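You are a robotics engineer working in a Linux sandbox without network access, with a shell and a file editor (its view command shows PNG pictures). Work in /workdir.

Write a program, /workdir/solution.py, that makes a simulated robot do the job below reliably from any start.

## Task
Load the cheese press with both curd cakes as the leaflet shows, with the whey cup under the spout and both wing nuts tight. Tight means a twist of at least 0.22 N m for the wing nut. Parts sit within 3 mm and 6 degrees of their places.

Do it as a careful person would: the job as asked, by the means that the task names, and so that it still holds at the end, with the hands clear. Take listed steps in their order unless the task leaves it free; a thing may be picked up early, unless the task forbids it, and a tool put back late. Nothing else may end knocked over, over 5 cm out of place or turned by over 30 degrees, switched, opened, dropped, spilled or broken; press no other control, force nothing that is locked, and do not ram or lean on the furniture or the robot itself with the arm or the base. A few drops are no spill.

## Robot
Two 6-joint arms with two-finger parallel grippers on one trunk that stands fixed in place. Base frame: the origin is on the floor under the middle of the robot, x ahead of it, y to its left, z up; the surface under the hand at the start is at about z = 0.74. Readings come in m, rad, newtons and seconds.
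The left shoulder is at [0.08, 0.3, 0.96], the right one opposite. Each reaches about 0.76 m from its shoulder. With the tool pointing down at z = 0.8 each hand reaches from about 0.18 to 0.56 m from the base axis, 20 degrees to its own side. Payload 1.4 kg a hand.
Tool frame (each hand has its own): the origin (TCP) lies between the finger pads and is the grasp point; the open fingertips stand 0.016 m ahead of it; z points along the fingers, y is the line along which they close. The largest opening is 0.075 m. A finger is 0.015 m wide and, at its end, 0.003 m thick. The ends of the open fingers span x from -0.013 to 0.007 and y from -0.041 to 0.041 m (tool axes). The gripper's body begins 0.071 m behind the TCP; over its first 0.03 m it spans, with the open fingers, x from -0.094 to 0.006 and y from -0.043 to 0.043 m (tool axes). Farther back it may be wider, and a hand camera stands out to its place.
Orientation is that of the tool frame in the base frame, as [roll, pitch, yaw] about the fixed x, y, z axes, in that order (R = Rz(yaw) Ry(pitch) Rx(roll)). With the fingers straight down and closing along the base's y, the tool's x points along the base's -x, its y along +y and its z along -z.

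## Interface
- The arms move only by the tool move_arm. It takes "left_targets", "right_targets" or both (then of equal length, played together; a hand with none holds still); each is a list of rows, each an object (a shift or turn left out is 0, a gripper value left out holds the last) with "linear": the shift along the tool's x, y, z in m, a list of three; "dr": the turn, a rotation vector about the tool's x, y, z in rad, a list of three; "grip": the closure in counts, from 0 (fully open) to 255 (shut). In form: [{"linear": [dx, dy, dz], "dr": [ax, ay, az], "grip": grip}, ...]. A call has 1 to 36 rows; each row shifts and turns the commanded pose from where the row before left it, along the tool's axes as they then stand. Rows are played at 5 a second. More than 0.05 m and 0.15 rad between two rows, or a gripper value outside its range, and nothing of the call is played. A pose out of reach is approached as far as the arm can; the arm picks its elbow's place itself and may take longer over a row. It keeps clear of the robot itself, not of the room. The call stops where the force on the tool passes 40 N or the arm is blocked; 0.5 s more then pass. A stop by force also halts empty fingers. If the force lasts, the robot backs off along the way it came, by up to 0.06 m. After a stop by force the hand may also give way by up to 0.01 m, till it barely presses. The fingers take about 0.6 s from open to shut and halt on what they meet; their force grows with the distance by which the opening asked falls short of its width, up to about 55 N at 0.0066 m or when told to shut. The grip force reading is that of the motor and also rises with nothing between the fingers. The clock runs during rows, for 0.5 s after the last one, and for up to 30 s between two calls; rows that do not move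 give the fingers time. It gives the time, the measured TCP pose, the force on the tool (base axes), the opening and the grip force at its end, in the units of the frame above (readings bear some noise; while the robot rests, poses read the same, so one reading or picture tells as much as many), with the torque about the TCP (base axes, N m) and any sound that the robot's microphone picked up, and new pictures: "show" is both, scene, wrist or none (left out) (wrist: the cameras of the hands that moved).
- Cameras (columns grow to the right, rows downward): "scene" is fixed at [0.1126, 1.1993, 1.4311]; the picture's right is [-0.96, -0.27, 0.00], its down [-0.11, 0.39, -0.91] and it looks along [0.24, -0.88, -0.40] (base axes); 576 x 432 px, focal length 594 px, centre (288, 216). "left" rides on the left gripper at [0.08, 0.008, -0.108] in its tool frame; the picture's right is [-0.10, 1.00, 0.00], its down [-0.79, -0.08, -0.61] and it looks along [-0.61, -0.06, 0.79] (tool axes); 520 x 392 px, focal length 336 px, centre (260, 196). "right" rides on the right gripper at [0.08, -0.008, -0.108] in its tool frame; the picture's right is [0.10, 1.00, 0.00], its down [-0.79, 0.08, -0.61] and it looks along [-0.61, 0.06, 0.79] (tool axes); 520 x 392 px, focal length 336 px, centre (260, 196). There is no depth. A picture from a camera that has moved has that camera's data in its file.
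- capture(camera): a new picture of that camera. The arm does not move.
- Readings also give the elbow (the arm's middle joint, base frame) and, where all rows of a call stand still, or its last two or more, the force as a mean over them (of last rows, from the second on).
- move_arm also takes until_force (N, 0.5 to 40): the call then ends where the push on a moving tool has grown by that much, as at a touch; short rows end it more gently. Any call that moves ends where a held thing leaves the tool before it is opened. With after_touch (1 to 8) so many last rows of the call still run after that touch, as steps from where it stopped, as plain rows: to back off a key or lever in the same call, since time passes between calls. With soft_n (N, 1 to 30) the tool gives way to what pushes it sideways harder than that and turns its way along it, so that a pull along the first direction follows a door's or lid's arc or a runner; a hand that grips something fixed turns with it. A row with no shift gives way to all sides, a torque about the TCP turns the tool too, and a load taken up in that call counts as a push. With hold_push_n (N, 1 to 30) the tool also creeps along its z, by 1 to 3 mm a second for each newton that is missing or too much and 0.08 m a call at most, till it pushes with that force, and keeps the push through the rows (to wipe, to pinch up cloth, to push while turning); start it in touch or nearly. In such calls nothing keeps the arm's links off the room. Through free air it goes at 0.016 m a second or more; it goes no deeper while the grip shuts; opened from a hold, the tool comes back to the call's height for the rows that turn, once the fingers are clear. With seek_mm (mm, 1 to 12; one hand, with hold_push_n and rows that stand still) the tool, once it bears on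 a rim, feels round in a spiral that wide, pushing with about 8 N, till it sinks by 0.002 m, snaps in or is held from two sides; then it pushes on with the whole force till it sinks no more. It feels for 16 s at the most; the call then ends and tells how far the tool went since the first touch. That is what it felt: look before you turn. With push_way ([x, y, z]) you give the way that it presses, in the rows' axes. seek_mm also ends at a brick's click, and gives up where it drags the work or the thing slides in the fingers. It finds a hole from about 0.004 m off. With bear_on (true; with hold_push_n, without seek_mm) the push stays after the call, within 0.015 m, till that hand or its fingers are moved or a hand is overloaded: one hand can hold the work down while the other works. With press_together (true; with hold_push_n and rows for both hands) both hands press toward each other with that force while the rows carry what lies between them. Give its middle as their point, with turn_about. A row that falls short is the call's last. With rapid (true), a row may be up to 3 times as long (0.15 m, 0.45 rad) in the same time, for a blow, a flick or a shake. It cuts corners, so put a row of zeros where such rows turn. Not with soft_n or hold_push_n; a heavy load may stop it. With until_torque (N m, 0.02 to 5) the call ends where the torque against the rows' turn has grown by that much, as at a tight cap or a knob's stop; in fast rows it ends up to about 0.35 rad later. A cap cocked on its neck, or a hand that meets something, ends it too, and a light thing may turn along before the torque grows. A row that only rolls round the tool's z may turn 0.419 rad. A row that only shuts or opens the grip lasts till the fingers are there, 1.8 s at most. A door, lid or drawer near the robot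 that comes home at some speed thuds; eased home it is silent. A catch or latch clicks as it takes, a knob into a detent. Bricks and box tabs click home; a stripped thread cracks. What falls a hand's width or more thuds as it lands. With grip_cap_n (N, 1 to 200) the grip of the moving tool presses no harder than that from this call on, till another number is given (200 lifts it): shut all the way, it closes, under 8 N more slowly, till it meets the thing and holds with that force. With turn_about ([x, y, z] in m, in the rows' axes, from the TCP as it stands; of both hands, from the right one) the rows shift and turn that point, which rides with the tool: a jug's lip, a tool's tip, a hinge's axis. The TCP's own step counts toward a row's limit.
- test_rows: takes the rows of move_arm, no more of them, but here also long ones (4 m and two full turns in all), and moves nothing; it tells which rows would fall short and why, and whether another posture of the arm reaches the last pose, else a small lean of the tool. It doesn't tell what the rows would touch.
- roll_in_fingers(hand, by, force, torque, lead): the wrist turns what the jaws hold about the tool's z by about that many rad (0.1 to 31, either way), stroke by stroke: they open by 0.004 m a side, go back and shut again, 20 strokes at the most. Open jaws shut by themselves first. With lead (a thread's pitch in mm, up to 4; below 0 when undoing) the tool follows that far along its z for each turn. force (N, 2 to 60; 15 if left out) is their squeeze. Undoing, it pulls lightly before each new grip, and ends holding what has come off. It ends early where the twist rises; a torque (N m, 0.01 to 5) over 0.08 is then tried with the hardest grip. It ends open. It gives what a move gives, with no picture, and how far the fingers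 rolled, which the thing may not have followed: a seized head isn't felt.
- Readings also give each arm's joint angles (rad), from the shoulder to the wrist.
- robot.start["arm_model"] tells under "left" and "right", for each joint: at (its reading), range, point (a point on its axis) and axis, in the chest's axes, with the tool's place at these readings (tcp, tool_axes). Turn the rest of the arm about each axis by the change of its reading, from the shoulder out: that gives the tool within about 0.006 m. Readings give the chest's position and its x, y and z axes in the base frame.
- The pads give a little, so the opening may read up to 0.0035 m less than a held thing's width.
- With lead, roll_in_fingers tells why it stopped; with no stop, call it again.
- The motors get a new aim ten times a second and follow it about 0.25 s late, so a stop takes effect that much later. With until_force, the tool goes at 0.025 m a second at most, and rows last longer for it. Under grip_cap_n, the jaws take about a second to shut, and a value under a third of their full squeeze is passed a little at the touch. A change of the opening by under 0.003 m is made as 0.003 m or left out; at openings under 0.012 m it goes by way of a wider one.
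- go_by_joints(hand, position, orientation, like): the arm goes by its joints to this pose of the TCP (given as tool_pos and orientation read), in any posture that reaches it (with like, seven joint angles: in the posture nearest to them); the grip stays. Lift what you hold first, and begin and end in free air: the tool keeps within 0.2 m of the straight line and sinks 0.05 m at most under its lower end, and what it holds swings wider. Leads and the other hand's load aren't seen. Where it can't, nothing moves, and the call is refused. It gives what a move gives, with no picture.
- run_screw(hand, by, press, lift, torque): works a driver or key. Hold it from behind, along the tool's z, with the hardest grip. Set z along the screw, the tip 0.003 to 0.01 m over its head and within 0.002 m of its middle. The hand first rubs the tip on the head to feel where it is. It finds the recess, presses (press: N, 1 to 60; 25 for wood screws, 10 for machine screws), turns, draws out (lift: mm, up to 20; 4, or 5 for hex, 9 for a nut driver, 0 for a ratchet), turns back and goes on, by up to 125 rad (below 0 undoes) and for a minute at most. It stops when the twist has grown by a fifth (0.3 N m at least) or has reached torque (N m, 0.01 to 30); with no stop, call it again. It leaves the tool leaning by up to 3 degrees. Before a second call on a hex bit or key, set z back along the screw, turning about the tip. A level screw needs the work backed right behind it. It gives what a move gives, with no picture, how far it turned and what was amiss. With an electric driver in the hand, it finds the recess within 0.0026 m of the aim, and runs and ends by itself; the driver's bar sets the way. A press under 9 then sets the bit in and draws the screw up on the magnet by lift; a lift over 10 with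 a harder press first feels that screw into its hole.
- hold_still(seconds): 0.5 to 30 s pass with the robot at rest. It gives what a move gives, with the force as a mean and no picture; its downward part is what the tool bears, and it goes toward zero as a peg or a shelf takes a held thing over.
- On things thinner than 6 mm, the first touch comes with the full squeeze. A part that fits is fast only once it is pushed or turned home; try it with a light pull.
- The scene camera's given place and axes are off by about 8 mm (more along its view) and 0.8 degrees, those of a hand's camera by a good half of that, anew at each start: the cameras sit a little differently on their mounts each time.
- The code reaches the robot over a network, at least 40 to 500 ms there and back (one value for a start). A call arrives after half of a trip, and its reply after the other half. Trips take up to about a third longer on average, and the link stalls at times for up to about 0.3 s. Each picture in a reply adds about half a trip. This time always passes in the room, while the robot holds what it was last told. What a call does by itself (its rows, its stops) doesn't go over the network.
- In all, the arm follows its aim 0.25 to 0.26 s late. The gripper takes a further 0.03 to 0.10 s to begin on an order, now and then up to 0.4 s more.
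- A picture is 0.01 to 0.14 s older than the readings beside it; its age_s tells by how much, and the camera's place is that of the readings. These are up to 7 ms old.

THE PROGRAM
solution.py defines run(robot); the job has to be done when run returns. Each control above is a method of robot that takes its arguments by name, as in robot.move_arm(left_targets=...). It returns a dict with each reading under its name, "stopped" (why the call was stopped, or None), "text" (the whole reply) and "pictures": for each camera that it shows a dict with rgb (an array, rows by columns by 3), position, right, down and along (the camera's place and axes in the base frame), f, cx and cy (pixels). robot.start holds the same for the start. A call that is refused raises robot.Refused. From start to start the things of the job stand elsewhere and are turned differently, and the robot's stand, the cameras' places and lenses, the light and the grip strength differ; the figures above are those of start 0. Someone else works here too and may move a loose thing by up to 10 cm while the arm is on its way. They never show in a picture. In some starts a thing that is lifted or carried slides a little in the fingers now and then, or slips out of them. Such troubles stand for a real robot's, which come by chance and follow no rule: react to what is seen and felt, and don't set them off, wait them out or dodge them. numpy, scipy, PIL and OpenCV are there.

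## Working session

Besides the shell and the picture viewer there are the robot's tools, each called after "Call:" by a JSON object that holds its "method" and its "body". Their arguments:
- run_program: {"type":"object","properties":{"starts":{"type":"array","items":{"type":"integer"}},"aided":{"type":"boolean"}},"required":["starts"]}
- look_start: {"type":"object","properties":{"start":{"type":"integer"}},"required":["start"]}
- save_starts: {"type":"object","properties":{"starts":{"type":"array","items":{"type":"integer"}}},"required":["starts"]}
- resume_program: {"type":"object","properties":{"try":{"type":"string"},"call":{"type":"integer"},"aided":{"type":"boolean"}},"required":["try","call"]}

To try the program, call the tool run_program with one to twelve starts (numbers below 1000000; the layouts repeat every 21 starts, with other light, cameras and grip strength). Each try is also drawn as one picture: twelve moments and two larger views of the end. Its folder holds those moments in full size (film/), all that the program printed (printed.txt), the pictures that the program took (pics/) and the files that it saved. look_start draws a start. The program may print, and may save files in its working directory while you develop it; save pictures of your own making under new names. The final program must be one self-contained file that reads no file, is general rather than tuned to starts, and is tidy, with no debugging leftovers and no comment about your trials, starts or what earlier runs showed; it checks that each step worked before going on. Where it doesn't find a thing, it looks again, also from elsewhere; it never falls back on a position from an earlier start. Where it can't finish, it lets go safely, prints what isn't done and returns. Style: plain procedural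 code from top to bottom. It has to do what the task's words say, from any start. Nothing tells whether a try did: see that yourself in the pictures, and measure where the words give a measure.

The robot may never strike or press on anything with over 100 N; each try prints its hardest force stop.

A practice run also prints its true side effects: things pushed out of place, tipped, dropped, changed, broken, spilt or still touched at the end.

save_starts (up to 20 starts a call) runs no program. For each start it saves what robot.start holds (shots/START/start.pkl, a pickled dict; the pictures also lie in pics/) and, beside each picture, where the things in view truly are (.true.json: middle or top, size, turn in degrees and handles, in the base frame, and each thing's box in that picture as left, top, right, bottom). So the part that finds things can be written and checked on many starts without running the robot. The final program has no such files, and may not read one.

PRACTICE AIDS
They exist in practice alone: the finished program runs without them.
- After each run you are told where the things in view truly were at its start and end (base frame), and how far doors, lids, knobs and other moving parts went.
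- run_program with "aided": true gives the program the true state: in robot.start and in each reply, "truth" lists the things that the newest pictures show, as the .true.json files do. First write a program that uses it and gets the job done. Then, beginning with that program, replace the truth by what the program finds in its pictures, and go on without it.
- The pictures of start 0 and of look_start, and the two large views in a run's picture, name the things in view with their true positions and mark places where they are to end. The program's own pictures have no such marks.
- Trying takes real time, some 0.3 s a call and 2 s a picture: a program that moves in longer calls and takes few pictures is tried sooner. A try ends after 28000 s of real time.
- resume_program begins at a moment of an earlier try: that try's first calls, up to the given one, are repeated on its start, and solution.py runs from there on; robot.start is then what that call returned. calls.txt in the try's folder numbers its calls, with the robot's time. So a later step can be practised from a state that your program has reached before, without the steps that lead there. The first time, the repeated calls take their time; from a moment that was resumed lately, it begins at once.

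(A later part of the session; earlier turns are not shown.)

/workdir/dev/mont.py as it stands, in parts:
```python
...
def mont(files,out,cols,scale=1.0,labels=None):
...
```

View /workdir/runs/035_start52/film.png

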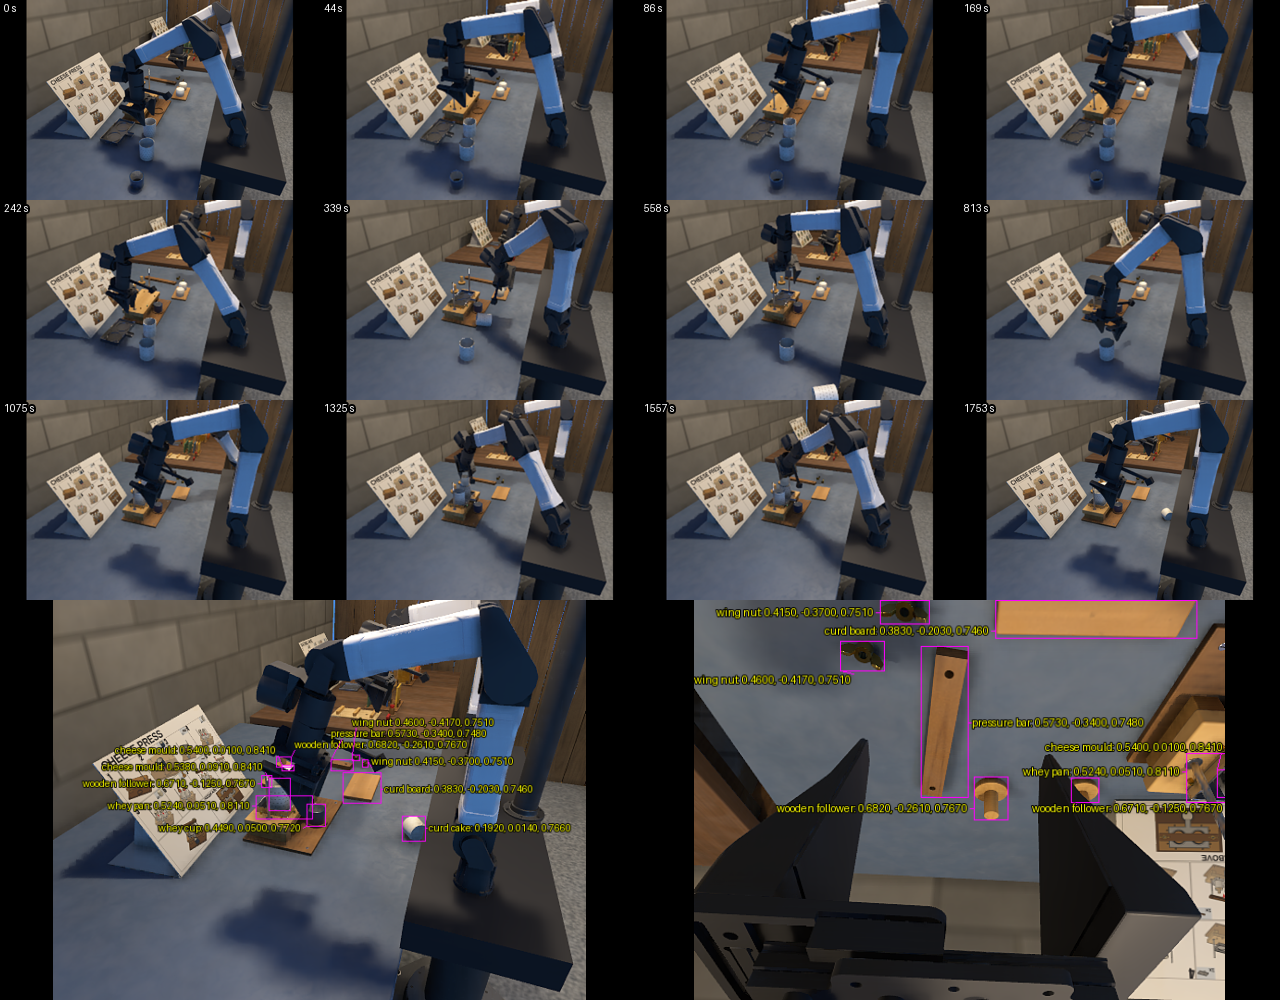

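```bash
cd /workdir && cat dev/src/30_arm.py dev/src/70_plan.py; cat dev/steps.py; cat dev/rp.py
```

```text
# ---------------------------------------------------------------- arm kinematics

# An arm's unknowns in the filter: joint offsets, sag under gravity, what these two leave over
# in the present posture, how the arm stands on the trunk, and how the camera sits on the hand.
OFFSET, SAG, PLAY, STAND, MOUNT = [slice(k, k + 6) for k in range(0, 30, 6)]
PLAY_SPREAD = np.array([1.5, 1.5, 1.8, 2.2, 2.2, 2.2]) / 1000
ARM_SPREAD = np.r_[10, 15, 15, 40, 25, 45, 0, 15, 15, 25, 30, 0, 1000 * PLAY_SPREAD,
                   4, 2.5, 2, 4, 9, 0, 4, 4, 6, 8, 8, 8] / 1000
ARM_USUAL = np.r_[[0] * 6, 0, 19, 5, 88, 0, 0, [0] * 10, -15, [0] * 7] / 1000

# A joint's aim has to lead its angle.  The lead is made of an offset, gravity, the pull of the
# cables, the load, friction, friction from gravity, and an offset and a friction of the posture.
DRIVE_USUAL = np.array([(0, 0, 0, 22, 7.5, 0, 0, 0), (0, -10, 0, 22, 5, 58, 0, 0), (0, 0, 0, 18, 8, 38, 0, 0),
                        (0, 0, 4, 50, 21, 25, 0, 0), (0, 0, 5, 70, 20, 20, 0, 0), (0, 0, 5.5, 70, 15, 0, 0, 0)]) / 1000
DRIVE_SPREAD = np.array([(1, 0, 1, 6, 1.5, 0, 2, 1.5), (2, 8, 3, 8, 2, 8, 3, 2), (3, 10, 3, 7, 3, 10, 4.5, 2.5),
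                         (2, 20, 4, 25, 3, 20, 4, 2.5), (1, 20, 3, 30, 3, 20, 1.5, 2), (1, 0, 3, 30, 3, 0, 2, 2)]) / 1000


def add_unknowns(spread):
    """Make room in the filter; returns the indices of the new unknowns."""
    first = len(world.cov)
    world.cov = np.pad(world.cov, (0, len(spread)))
    world.cov[first:, first:] = np.diag(np.square(spread))
    return np.arange(first, len(world.cov))


def make_arm(name, side):
    given = world.reading['arm_model'][name]
    chest = np.array(world.reading['chest position'])
    axes = unit(np.array(given['axis'])[JOINTS])
    points = np.array(given['point'])[JOINTS] + chest
    screws = np.zeros((6, 4, 4))
    screws[:, :3, :3] = [cross_matrix(axis) for axis in axes]
    screws[:, :3, 3] = np.cross(points, axes)
    along = unit(np.array([-0.6093, -0.0597 * side, 0.7907]))
    right = unit(np.array([-0.098 * side, 1, 0]))
    mount = frame((0.0808, 0.008 * side, -0.1082), turn_of(np.c_[right, np.cross(along, right), along]))
    at = np.array(given['at'])[JOINTS]
    return Record(
        name=name, side=side, base=points[0], axes=axes, points=points, screws=screws, at=at,
        zero=frame(np.array(given['tcp']) + chest, turn_of(np.array(given['tool_axes']).T)),
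        limits=np.array(given['range'])[JOINTS].T, mount=mount, errors=ARM_USUAL.copy(),
        index=add_unknowns(ARM_SPREAD), stand=np.eye(4), q=at, aim=at, astray=0, opening=OPEN, held=None,
        drive=DRIVE_USUAL.copy(), drive_cov=np.eye(8) * DRIVE_SPREAD[:, None] ** 2)


def other_than(arm):
    return world.arms[arm is world.arms[0]]


def chain(arm, q):
    """Tool pose at joint angles, and the tool's shift and turn for each joint."""
    angle = (q - arm.at)[..., None, None]
    links = np.eye(4) + np.sin(angle) * arm.screws + (1 - np.cos(angle)) * (arm.screws @ arm.screws)
    links[..., 0, :, :] = arm.stand @ links[..., 0, :, :]
    for joint in range(1, 6):
        links[..., joint, :, :] = links[..., joint - 1, :, :] @ links[..., joint, :, :]
    pose = links[..., 5, :, :] @ arm.zero
    axes = (links[..., :3, :3] @ arm.axes[..., None])[..., 0]
    points = (links[..., :3, :3] @ arm.points[..., None])[..., 0] + links[..., :3, 3]
    shifts = np.cross(axes, pose[..., None, :3, 3] - points)
    return pose, np.swapaxes(np.concatenate([shifts, axes], -1), -1, -2)


def gravity_levers(arm, q, point=(-0.044, 0, -0.12)):
    pose, rates = chain(arm, q)
    middle = pose[..., :3, :3] @ point
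    return -rates[..., 2, :] - np.cross(np.swapaxes(rates[..., 3:, :], -1, -2), middle[..., None, :])[..., 2]


def joint_errors(arm, q):
    return arm.errors[OFFSET] + arm.errors[SAG] * gravity_levers(arm, q) + arm.errors[PLAY]


def joints_of(arm):
    """The true joint angles, as far as they are known."""
    return arm.q + joint_errors(arm, arm.q)


def tool_of(arm):
    return chain(arm, joints_of(arm))[0]


def mount_of(arm):
    return arm.mount @ frame(*arm.errors[MOUNT].reshape(2, 3))


def tool_twists(arm):
    """How the tool shifts and turns, in its own axes, with each unknown of the filter."""
    pose, rates = chain(arm, joints_of(arm))
    rates = np.kron(np.eye(2), pose[:3, :3].T) @ rates
    twists = np.zeros((6, len(world.cov)))
    twists[:, arm.index[:STAND.stop]] = np.hstack([rates, rates * gravity_levers(arm, arm.q), rates,
                                                   adjoint(inv(pose) @ frame(arm.base))])
    return twists


def solve_joints(arm, poses, near=None):
    """Joint angles for tool poses, and how far each is from the nearest limit (< 0: no solution)."""
    poses = np.reshape(poses, (-1, 4, 4))
    if near is None:
        wrist = carry(poses, np.array([[-0.044, 0, -0.166]]))[:, 0] - arm.base
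        near = np.tile([0, 0.4, 1.5, 0.6, 1.57, 0], (len(poses), 1))
        near[:, 0] = np.arctan2(wrist[:, 1], wrist[:, 0]) * arm.axes[0, 2]
    q = np.broadcast_to(near, (len(poses), 6)).copy()
    low, high = arm.limits + np.outer((0.26, 0), np.eye(6)[2])
    weight = np.array([1, 1, 1, 0.25, 0.25, 0.25])
    for _ in range(25):
        now, rates = chain(arm, q)
        miss = np.c_[poses[:, :3, 3] - now[:, :3, 3], turn_of(poses @ np.swapaxes(now * (1, 1, 1, 0), 1, 2))] * weight
        if np.abs(miss).max() < 1e-5:
            break
        rates = rates * weight[:, None]
        across = np.swapaxes(rates, 1, 2)
        step = np.linalg.solve(across @ rates + 2e-5 * np.eye(6), across @ miss[..., None])[..., 0]
        q = np.clip(q + step / np.maximum(1, np.abs(step).max(1, keepdims=True) / 0.4), low, high)
    room = np.minimum(q - low - (0, 0, 0.1, 0, 0, 0), high - q).min(1) - 0.06
    return q, np.where(norm(miss, axis=1) < 3e-4, room, -1.0)


def take_reading(reading):
    """Note the joints and grips of a reply; a changed posture loosens what is known of the play."""
    world.reading = reading
    for arm in world.arms:
        q = np.array(reading[arm.name + '_joint angles'])[JOINTS]
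        change = np.abs(q - arm.q)
        kept = np.exp(-norm(change) - 0.15 * np.minimum(change / 0.004, 1) ** 2)
        play = arm.index[PLAY]
        world.cov[play] *= kept[:, None]
        world.cov[:, play] *= kept
        world.cov[play, play] += (1 - kept ** 2) * PLAY_SPREAD ** 2
        arm.errors[PLAY] *= kept
        arm.q, arm.opening = q, reading[arm.name + '_grip_width']


# ---------------------------------------------------------------- things

def all_of(kind):
    return [thing for thing in world.things if thing.kind == kind]


def known_things(apart_from):
    """The things whose places are known and which no hand holds."""
    return [thing for thing in world.things if thing is not apart_from and not thing.lost and not thing.holder]


def add_thing(kind, pose, spread):
    thing = Record(kind=kind, shape=SHAPES[kind], pose=pose, holder=None, index=add_unknowns(spread),
                   done=False, lost=False, share=None, source=pose[:3, 3])
    world.things.append(thing)
    return thing


def reset_thing(thing, pose, spread, holder=None):
    """Forget what was known: the pose is in the holder's tool frame, or in the base frame."""
    thing.pose, thing.holder = pose, holder
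    world.cov[thing.index] = 0
    world.cov[:, thing.index] = 0
    world.cov[np.ix_(thing.index, thing.index)] = np.diag(np.square(spread)) if np.ndim(spread) == 1 else spread


def place_of(thing):
    return tool_of(thing.holder) @ thing.pose if thing.holder else thing.pose


def on_press(thing):
    return inv(world.press.pose) @ place_of(thing)


def middle_of(thing):
    return carry(place_of(thing), thing.shape.middle[None])[0]


def thing_twists(thing):
    twists = np.zeros((6, len(world.cov)))
    twists[:, thing.index] = np.eye(6)
    return twists + adjoint(inv(thing.pose)) @ tool_twists(thing.holder) if thing.holder else twists


def loosen(thing, spread, axes=np.eye(4)):
    """Allow for a thing having moved by about so much, along and about the axes of a frame in it."""
    moves = adjoint(axes) * spread
    world.cov[np.ix_(thing.index, thing.index)] += moves @ moves.T


def tie_to_press(thing, pose, spread):
    """Forget what was known of a thing but that it has this pose on the press, within so much."""
    change = np.eye(len(world.cov))
    change[thing.index] = adjoint(inv(pose)) @ thing_twists(world.press)
    thing.pose, world.cov = world.press.pose @ pose, change @ world.cov @ change.T
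    loosen(thing, spread)


def hand_over(thing, holder):
    """From now on the thing rides with this arm, or stands free."""
    twists, place = thing_twists(thing), place_of(thing)
    if thing.holder:
        thing.holder.held = None
    thing.holder, thing.pose, thing.shape = holder, place, SHAPES[thing.kind]
    if holder:
        holder.held, thing.pose = thing, inv(tool_of(holder)) @ place
        twists -= adjoint(inv(thing.pose)) @ tool_twists(holder)
    change = np.eye(len(world.cov))
    change[thing.index] = twists
    world.cov = change @ world.cov @ change.T


def hand_parts(opening):
    """The solids of a hand in its tool frame."""
    fingers = [(shape, frame((0, s * opening / 2, 0))) for shape, s in zip(FINGERS, SIDES)]
    return fingers + [(PALM, np.eye(4)), (CAMERA, np.eye(4))]


def correct(change):
    for arm in world.arms:
        arm.errors += change[arm.index]
        arm.stand = frame(arm.base) @ frame(*arm.errors[STAND].reshape(2, 3)) @ frame(-arm.base)
    for thing in world.things:
        thing.pose = thing.pose @ frame(*change[thing.index].reshape(2, 3))


# ---------------------------------------------------------------- choosing grips

PAD = np.array([0.003, 0, 0.014])
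ANY = np.radians(np.arange(-180, 180, 10))
LEANS = np.radians(np.arange(10, 66, 5))
BACK = 0.045
TIPS_BACK = 0.42  # a part that is let go with less tilt ends upright


def hold(point, width, force, headings=ANY, spare=0.020, squeeze=0.0, leans=LEANS):
    """A way to hold a part: where the pads go, and from which sides of it the fingers may come."""
    return Record(point=np.array(point, float), width=width, force=force, headings=headings, leans=leans,
                  opening=min(width + spare, OPEN), squeeze=squeeze)


HOLDS = dict(
    cup=[hold((0, 0, 0.024), 0.0488, 12)],
    pan=[hold((-0.056, 0, 0.0058), 0.0238, 200, [0])],
    mould=[hold((0, 0, 0.048), 0.0592, 10)],
    cake=[hold((0, 0, 0.035), 0.051, 3, squeeze=0.005)],
    follower=[hold((0, 0, 0.034), 0.022, 25)],
    bar=[hold((s * -0.055, 0, 0.0058), 0.032, 200, [np.pi * (s < 0)]) for s in SIDES],
    nut=[hold((0, 0, 0.0052), 0.018, 30, np.radians([-10, 0, 10, 170, 180, 190]), 0.024),
         hold((0, 0, 0.009), 0.044, 20, np.radians([-90, 90])),
         hold((0, 0, 0.0144), 0.043, 20, ANY[np.abs(np.sin(ANY)) > 0.9], leans=np.radians(np.arange(60, 111, 5)))])


def grip_pose(way, heading, lean):
    """The tool in the frame of the part that it holds."""
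    return leaning(way.point, heading, lean) @ frame(-PAD)


def backed(pose, by):
    return pose @ frame((0, 0, -by))


def grip_costs(arm, thing, place, grips, rise, opening, slack=0.0):
    """How awkward each grip is where the thing stands at a place, comes from above or goes up.
    There may be many places for one grip instead."""
    poses = place @ grips
    stops = np.stack([poses, backed(poses, BACK / 2), backed(poses, BACK), shifted(poses, rise * UP)], 1)
    room = np.full(len(poses), -1.0)
    outward = np.einsum('nij,ni->jn', poses[:, :2, :3], unit(poses[:, :2, 3] - arm.base[:2]))
    natural = ((outward[2] > -0.15) | (outward[0] < -0.3)) & (poses[:, 2, 2] < 0.35)
    if natural.any():
        room[natural] = solve_joints(arm, stops[natural])[1].reshape(-1, 4).min(1) + 20 * slack
    costs = np.full(len(poses), np.inf)
    fit = room > 0
    if fit.any():
        skin, around = hand_skin(opening), scenery(thing)
        tips = skin[:, 2] > -0.012
        stops, aloft = stops[fit].reshape(-1, 4, 4), frame(2 * UP)
        body = clearance(stops, skin[~tips], around).reshape(-1, 4).min(1)
        own = clearance(aloft @ (inv(place) @ poses)[fit], skin[skin[:, 2] < -0.06], [(thing.shape, aloft)])
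        body = np.minimum(body, 0.005 + own)
        ends = clearance(stops, skin[tips], around).reshape(-1, 4).min(1)
        cost = 0.15 / (room[fit] + 0.1) + (0.007 / np.maximum(body, 1e-4)) ** 2 + 0.003 / np.maximum(ends, 1e-4)
        costs[fit] = np.where((body + slack > 0.003) & (ends + slack > 0.001), cost, np.inf)
    return costs


def taking_costs(arm, thing, way, leans):
    """All grips of one way, lean by lean, and how awkward they are where the thing is now."""
    grips = np.array([grip_pose(way, heading, lean) for lean in leans for heading in way.headings])
    costs = grip_costs(arm, thing, thing.pose, grips, 0.025, way.opening).reshape(len(leans), -1)
    return grips, costs + 8 * max(-arm.side * thing.pose[1, 3] - 0.05, 0)


def plan_move(arm, thing, goal, rise, turns):
    """The best grip to carry a thing to a goal, where it may stand at any of some turns."""
    plans = []
    for way in HOLDS[thing.kind]:
        grips, costs = taking_costs(arm, thing, way, way.leans)
        costs += 0.4 * (way.leans[:, None] - 0.55) ** 2
        for turn in (0,) if way.headings is ANY or np.isinf(costs).all() else turns:
            putting = grip_costs(arm, thing, goal @ upright(0, 0, 0, turn), grips, rise, way.width + 0.010).reshape(costs.shape)
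            total = (costs + (putting.min(1, keepdims=True) if way.headings is ANY else putting)).ravel()
            plans.append(Record(arm=arm, thing=thing, way=way, grip=grips[total.argmin()], turn=turn, cost=total.min()))
    return cheapest(plans)


def unhandy(lean):
    """The cost of a grip that leans too far for standing a part on the table."""
    return 10 * np.maximum(np.abs(lean - 0.15) - 0.75, 0)


def plan_pick_up(thing):
    """The best grip on a fallen thing."""
    plans, leans = [], np.radians(np.arange(-175, 180, 5))
    for arm in world.arms:
        for way in HOLDS[thing.kind]:
            grips, costs = taking_costs(arm, thing, way, leans)
            total = (costs + unhandy(leans[:, None])).ravel()
            plans.append(Record(arm=arm, thing=thing, way=way, grip=grips[total.argmin()], cost=total.min()))
    return cheapest(plans)


def free_places(thing):
    """Open places on the table, spread out from the middle in front of the press."""
    grid = np.array([(x, y, TABLE + 0.005) for x in np.arange(0.30, 0.56, 0.03) for y in np.arange(-0.51, 0.52, 0.03)])
    gaps = np.min([distance(shape, carry(inv(at), grid)) for shape, at in scenery(thing)], axis=0)
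    gaps -= norm(thing.shape.skin[:, :2], axis=1).max()
    places = []
    for k in np.argsort(norm(grid[:, :2] - (0.33, 0), axis=1) - 4 * np.minimum(gaps, 0.05)):
        if gaps[k] > 0.02 and all(norm(grid[k] - place[:3, 3]) > 0.1 for place in places):
            places.append(upright(*grid[k, :2], TABLE))
    return places[:10]


def resting_pose(thing):
    """Where on the table to let go of a held thing: so that it stands, if the grip allows,
    or else lies low, and so that it is easy to take again."""
    arm, way, leans = thing.holder, thing.holder.way, np.radians(np.arange(-50, 66, 5))
    poses = np.array([leaning((0, 0, 0), heading, lean) @ thing.pose for heading in ANY[::2] for lean in leans])
    middles = carry(poses, thing.shape.middle[None])[:, 0]
    lowest, tilts = carry(poses, thing.shape.skin)[..., 2].min(1), tilt_of(poses)
    unsteady = np.where(tilts < TIPS_BACK, 12 * tilts, 20 + 3 * np.abs(tilts - np.pi / 2) + 400 * (middles[:, 2] - lowest))
    heading = np.arctan2(-thing.pose[1, 0], thing.pose[1, 1])
    options = []
    for place in free_places(thing)[:6]:
        at = shifted(poses, place[:3, 3] - np.c_[middles[:, :2], lowest])
        costs = unsteady + grip_costs(arm, thing, at, inv(thing.pose), 0.02, way.width + 0.010, 0.001)
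        best = costs.reshape(-1, len(leans)).argmin(1) + np.arange(0, len(at), len(leans))
        again = [unhandy(lean) + grip_costs(hand, thing, at[best], grip_pose(way, heading + turn, lean), 0.025, way.opening)
                 for hand in world.arms for turn in (0, np.pi) for lean in (-1.4, -1.05, -0.75, 0.6, 1.05, 1.35, 1.65)]
        costs = costs[best] + np.minimum(np.min(again, axis=0), 18) + 4 * abs(place[1, 3])
        options.append(Record(cost=costs.min(), pose=at[best[costs.argmin()]]))
    if not options or np.isinf(cheapest(options).cost):
        raise Trouble(f'there is nowhere to put the {thing.kind} down')
    return cheapest(options).pose


def cheapest(plans):
    return min(plans, key=lambda plan: plan.cost)


def best_turn(thing, goal, rise, turns):
    """How to turn a thing at its goal, now that it shows how it sits in the fingers."""
    arm = thing.holder
    grips = np.array([upright(0, 0, 0, turn) @ inv(thing.pose) for turn in turns])
    costs = grip_costs(arm, thing, goal, grips, rise, arm.way.width + 0.010, 0.002)
    if np.isinf(costs).all():
        raise Trouble(f'the {thing.kind} sits badly in the fingers')
    return turns[costs.argmin()]


from dv import *
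import glob,resource
def go(robot,runs=None,until=None,then=None,more=()):
    """runs: folders whose checkpoint is matched to robot.start"""
    try:
        first=0
        if robot.start['time']>0:
            key=lambda r:np.r_[r['left_joint angles'],r['right_joint angles'],1e-4*r['time']]
            d,f=min((np.abs(key(pickle.load(open(f,'rb'))['reading'])-key(robot.start)).max(),f) for r in runs for f in glob.glob(f'/workdir/runs/{r}/ck_*.pkl'))
            restore(robot,f);first=int(f.split('ck_')[1][:2])+1 if then is None else then;say('resumed',f,d)
        else: begin(Logged(robot))
        trace()
        S=list(P.STEPS)+list(more)
        for k,(name,f,*a) in enumerate(S):
            if k<first: continue
            if not P.insist(f,*a): say('NOT DONE',name);break
            checkpoint('%02d'%k)
            if k==until: break
        else: say('ALL DONE')
        if until is None: P.insist(P.withdraw)
    except Exception as e:
        import traceback;tb=traceback.extract_tb(e.__traceback__);say('CRASH',repr(e),[f'{f.name}:{f.lineno}' for f in tb[1:]])
    finally:
        u=resource.getrusage(0);say(' END cpu',round(u.ru_utime),'MB',u.ru_maxrss//1000);world.robot.save()
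# offline replay of a logged run from a checkpoint (code must make the same kinds of calls)
from dv import *
import glob
from PIL import Image
class Stop(Exception): pass
class Replay:
    class Refused(Exception): pass
    def __init__(s,run,n,stop=None):
        s.d=f'/workdir/runs/{run}';s.L=pickle.load(open(s.d+'/log.pkl','rb'));s.start=s.L[0][2];s.stop=stop
        s.off=first_call(run);s.n=n;s.t0=time.time()
        s.files=sorted(f for f in glob.glob(s.d+'/pics/*.png') if not f.split('/')[-1].startswith('000_'))
        caps=[k for k,(m,_,_) in enumerate(s.L) if m=='capture'];s.pic=dict(zip(caps,s.files[len(s.files)-len(caps):]))
    def reply(s,n):
        k=n-s.off;m,kw,r=s.L[k];r=dict(r)
        if m=='capture': r['pictures']={kw['camera']:{**r['pictures'][kw['camera']],'rgb':np.array(Image.open(s.pic[k]).convert('RGB'))}}
        if r.get('truth'): world.truth=r['truth']
        return m,kw,r
    def __getattr__(s,name):
        def call(**kw):
            if s.n==s.stop: raise Stop
            s.n+=1;m,kw0,r=s.reply(s.n)
            if m!=name or (m=='capture' and kw!=kw0): raise Stop(f'diverged at {s.n}: {name} vs {m}')
            return r
        return call
def first_call(run):
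    l=open(f'/workdir/runs/{run}/trace.txt').readline()
    return int(l[1:].split()[0]) if 'resumed' in l else 0
def replay(run,ck,stop,src=None):
    class R: start=None;Refused=Exception
    R.start=pickle.load(open(f'/workdir/runs/{run}/log.pkl','rb'))[0][2]
    if ck is None: begin(Replay(run,0,stop));k0=0
    else: restore(R,f'/workdir/runs/{src or run}/ck_{ck:02d}.pkl');world.robot=Replay(run,world.robot.n,stop);k0=ck+1
    try:
        for name,f,*a in P.STEPS[k0:]: P.insist(f,*a)
    except Stop as e:
        if e.args: print(e)
def next_view(n=None):
    r=world.robot;r.stop=None
    m,kw,d=r.reply(r.n+1);r.n+=1;assert m=='capture',m
    return make_view(world.arms[kw['camera']=='right'],d['pictures'][kw['camera']])
def cam_sigma(view,thing):
    seen=inv(camera_of(view))@place_of(thing);tw=camera_twists(view.arm,seen,thing_twists(thing));return seen,tw,tw@world.cov@tw.T
```

```bash
cd /workdir && ls runs/035_start52/pics/*.png | wc -l; grep -n capture runs/035_start52/calls.txt | awk '{print $1,$2}' | tr '\n' ' ' | cut -c1-4000; ls runs/035_start52/pics | tail -4; cat dev/mont.py
```

```text
264
1:1 0.2 3:3 3.5 6:6 10.6 8:8 14.3 10:10 17.7 12:12 21.7 14:14 25.2 16:16 29.4 18:18 33.4 20:20 37.1 22:22 40.9 24:24 44.3 27:27 50.9 29:29 53.9 31:31 57.3 33:33 61.3 35:35 64.8 37:37 68.8 39:39 72.8 41:41 76.4 43:43 80.1 45:45 83.6 48:48 107.7 50:50 110.6 52:52 114.0 54:54 118.1 56:56 121.6 58:58 125.6 60:60 129.7 62:62 133.5 64:64 137.2 66:66 140.6 69:69 146.9 71:71 149.9 73:73 153.2 75:75 157.2 77:77 160.9 79:79 164.9 81:81 168.9 83:83 172.4 85:85 176.2 87:87 179.5 91:91 191.6 93:93 194.8 95:95 198.6 100:100 208.4 102:102 217.8 107:107 226.1 109:109 229.7 112:112 234.9 115:115 241.6 117:117 244.8 119:119 248.7 127:127 262.8 129:129 270.8 132:132 276.7 137:137 285.1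 139:139 287.7 141:141 291.3 144:144 296.6 147:147 306.1 149:149 309.3 151:151 313.2 156:156 322.6 159:159 327.5 164:164 346.2 166:166 351.4 168:168 357.5 170:170 392.8 172:172 396.7 174:174 400.2 176:176 404.7 178:178 408.2 180:180 412.0 183:183 423.4 185:185 429.6 187:187 433.4 189:189 439.9 191:191 473.8 193:193 478.7 195:195 483.9 197:197 492.1 199:199 527.8 201:201 532.2 204:204 551.8 206:206 554.8 208:208 558.2 210:210 562.2 212:212 565.9 214:214 569.8 216:216 573.8 218:218 577.6 220:220 581.5 222:222 584.8 224:224 589.8 226:226 596.7 229:229 605.2 231:231 608.2 233:233 611.6 235:235 615.5 237:237 619.2 239:239 623.1 241:241 627.0 243:243 630.7 245:245 634.4 247:247 637.7 249:249 642.7 251:251 649.8 254:254 688.5 256:256 692.6 259:259 702.2 261:261 705.2 263:263 708.7 268:268 717.7 270:270 731.4 276:276 742.9 279:279 755.1 281:281 758.3 283:283 761.8 290:290 774.5 292:292 779.7 297:297 787.7 299:299 790.2 301:301 793.6 304:304 798.6 307:307 810.3 309:309 813.3 311:311 816.7 318:318 829.4 321:321 840.6 326:326 849.3 328:328 854.0 331:331 859.4 335:335 875.1 337:337 878.3 339:339 882.0 346:346 894.9 348:348 900.8 355:355 917.1 359:359 928.1 361:361 935.0 364:364 973.2 366:366 977.7 368:368 985.8 370:370 990.3 372:372 995.7 376:376 1007.8 378:378 1011.0 380:380 1014.6 387:387 1027.5 389:389 1033.8 394:394 1042.0 396:396 1045.4 398:398 1048.0 403:403 1056.0 405:405 1059.6 407:407 1062.4 409:409 1064.9 411:411 1068.3 413:413 1070.9 418:418 1078.8 420:420 1082.0 422:422 1084.6 426:426 1091.2 428:428 1094.8 430:430 1097.4 435:435 1105.6 438:438 1110.0 440:440 1113.4 443:443 1117.8 446:446 1122.4 448:448 1125.8 450:450 1128.4 455:455 1136.5 457:457 1139.7 459:459 1143.7 463:463 1150.5 465:465 1160.7 470:470 1170.3 474:474 1185.0 476:476 1188.2 480:480 1200.0 484:484 1213.9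 486:486 1217.1 488:488 1220.6 497:497 1237.6 499:499 1243.0 504:504 1251.1 507:507 1255.5 509:509 1259.1 511:511 1261.7 516:516 1269.7 518:518 1273.1 520:520 1275.8 524:524 1282.4 526:526 1286.6 528:528 1289.2 532:532 1295.6 534:534 1298.9 536:536 1301.6 540:540 1308.2 542:542 1312.0 544:544 1314.5 549:549 1322.9 554:554 1330.9 559:559 1338.9 564:564 1346.9 570:570 1358.0 572:572 1360.6 577:577 1369.1 579:579 1374.0 581:581 1376.8 584:584 1381.4 586:586 1385.2 590:590 1392.3 592:592 1402.6 598:598 1414.6 601:601 1421.0 603:603 1424.1 605:605 1427.5 614:614 1444.1 616:616 1449.6 620:620 1455.9 625:625 1464.0 630:630 1472.0 632:632 1475.6 634:634 1478.3 638:638 1484.7 640:640 1488.6 643:643 1493.2 647:647 1499.6 649:649 1503.2 651:651 1505.8 656:656 1514.1 658:658 1517.7 660:660 1520.3 665:665 1528.6 667:667 1532.6 669:669 1535.2 674:674 1543.6 676:676 1546.2 678:678 1550.2 680:680 1552.8 685:685 1561.4 688:688 1565.8 690:690 1570.0 692:692 1572.6 696:696 1579.0 698:698 1582.5 702:702 1589.3 704:704 1599.5 710:710 1610.4 713:713 1617.1 715:715 1620.2 717:717 1623.7 726:726 1640.5 731:731 1656.2 733:733 1661.3 735:735 1667.6 739:739 1708.9 741:741 1713.2 
796_left.json
796_left.png
798_left.json
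798_left.png
import sys
from PIL import Image, ImageDraw
def mont(files,out,cols,scale=1.0,labels=None):
    ims=[Image.open(f).convert('RGB') if isinstance(f,str) else Image.fromarray(f) for f in files]
    w=int(max(i.width for i in ims)*scale);h=int(max(i.height for i in ims)*scale)
    rows=(len(ims)+cols-1)//cols
    M=Image.new('RGB',(w*cols,h*rows))
    for k,i in enumerate(ims):
        i=i.resize((int(i.width*scale),int(i.height*scale)),Image.LANCZOS)
        d=ImageDraw.Draw(i); d.text((3,3),labels[k] if labels else (files[k][-30:] if isinstance(files[k],str) else str(k)),fill=(255,255,0))
        M.paste(i,((k%cols)*w,(k//cols)*h))
    M.save(out)
if __name__=='__main__':
    mont(sys.argv[4:],sys.argv[1],int(sys.argv[2]),float(sys.argv[3]))
```

```bash
cd /workdir && python3 - <<'E'
import glob,sys
sys.path.insert(0,'dev')
from mont import mont
caps=[(int(l.split()[0]),float(l.split()[1])) for l in open('runs/035_start52/calls.txt') if 'capture' in l]
fs=sorted(f for f in glob.glob('runs/035_start52/pics/*.png') if '/000_' not in f)
print(len(caps),len(fs))
sel=[(c,f) for c,f in zip(caps,fs) if 346<=c[0]<=476]
mont([f for c,f in sel],'m.png',8,0.38,[f'{c[0]} {c[1]}' for c,f in sel])
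E
```

```text
261 261
```

View /workdir/m.png

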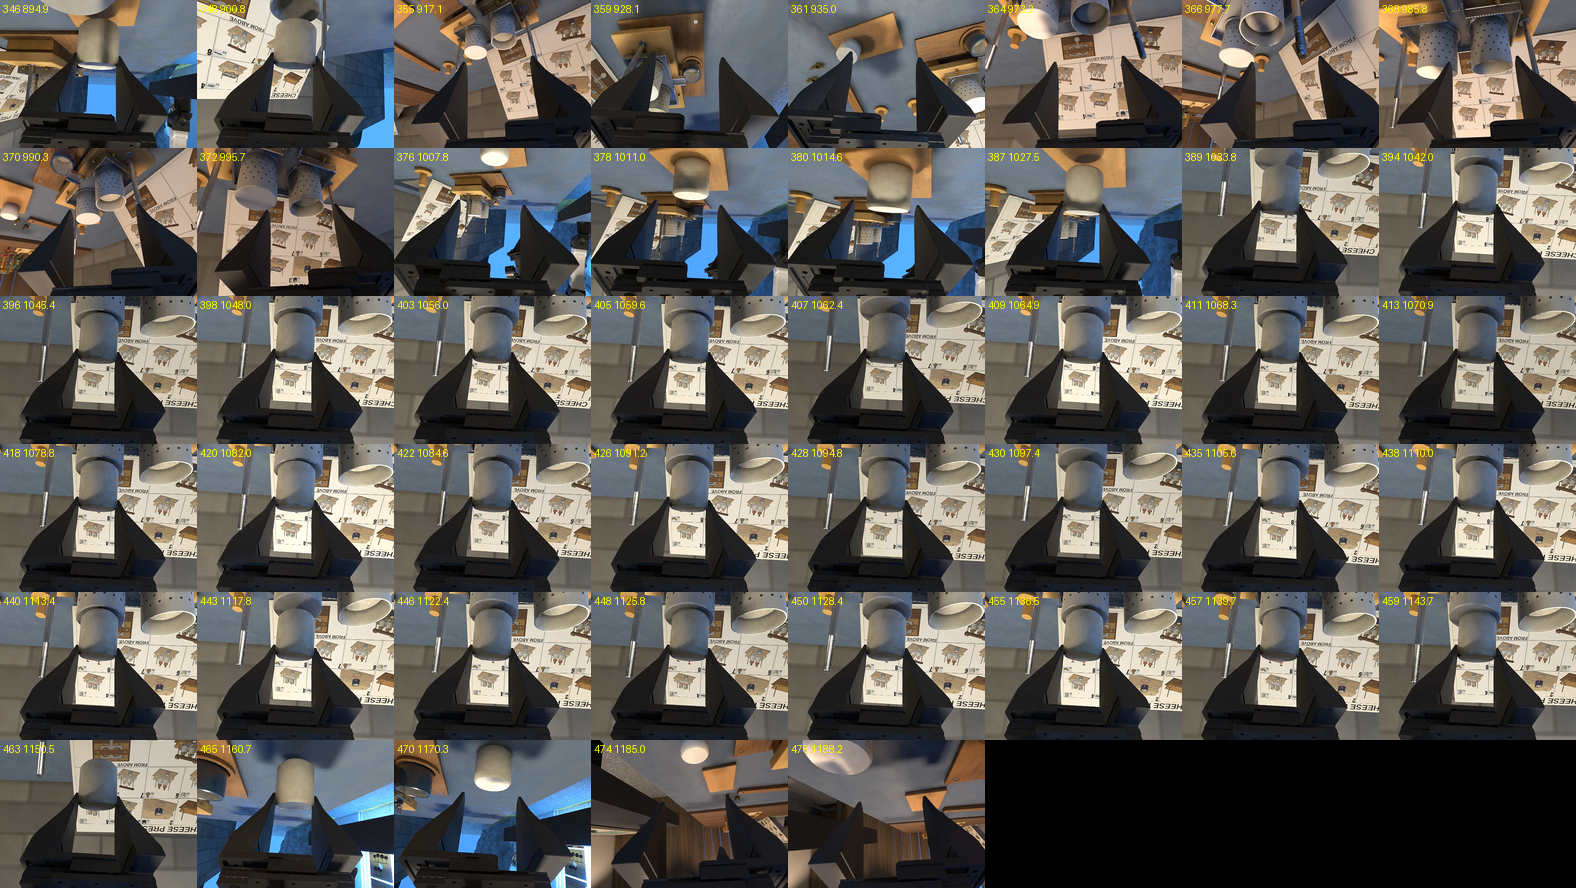

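```bash
cd /workdir && python3 - <<'E'
import glob,sys
sys.path.insert(0,'dev')
from mont import mont
caps=[(int(l.split()[0]),float(l.split()[1])) for l in open('runs/035_start52/calls.txt') if 'capture' in l]
fs=sorted(f for f in glob.glob('runs/035_start52/pics/*.png') if '/000_' not in f)
sel=[(c,f) for c,f in zip(caps,fs) if c[0] in (346,348,355,366,368,372,389,394,407)]
mont([f for c,f in sel],'m.png',3,1,[f'{c[0]} {c[1]} {f[-9:]}' for c,f in sel])
E
sed -n 346,356p runs/035_start52/calls.txt
```

```text
346 894.9 s capture
347 900.5 s move_arm
348 900.8 s capture
349 903.7 s move_arm
350 904.9 s move_arm
351 906.3 s move_arm
352 912.0 s move_arm
353 913.4 s move_arm
354 916.8 s move_arm
355 917.1 s capture
356 921.4 s move_arm
```

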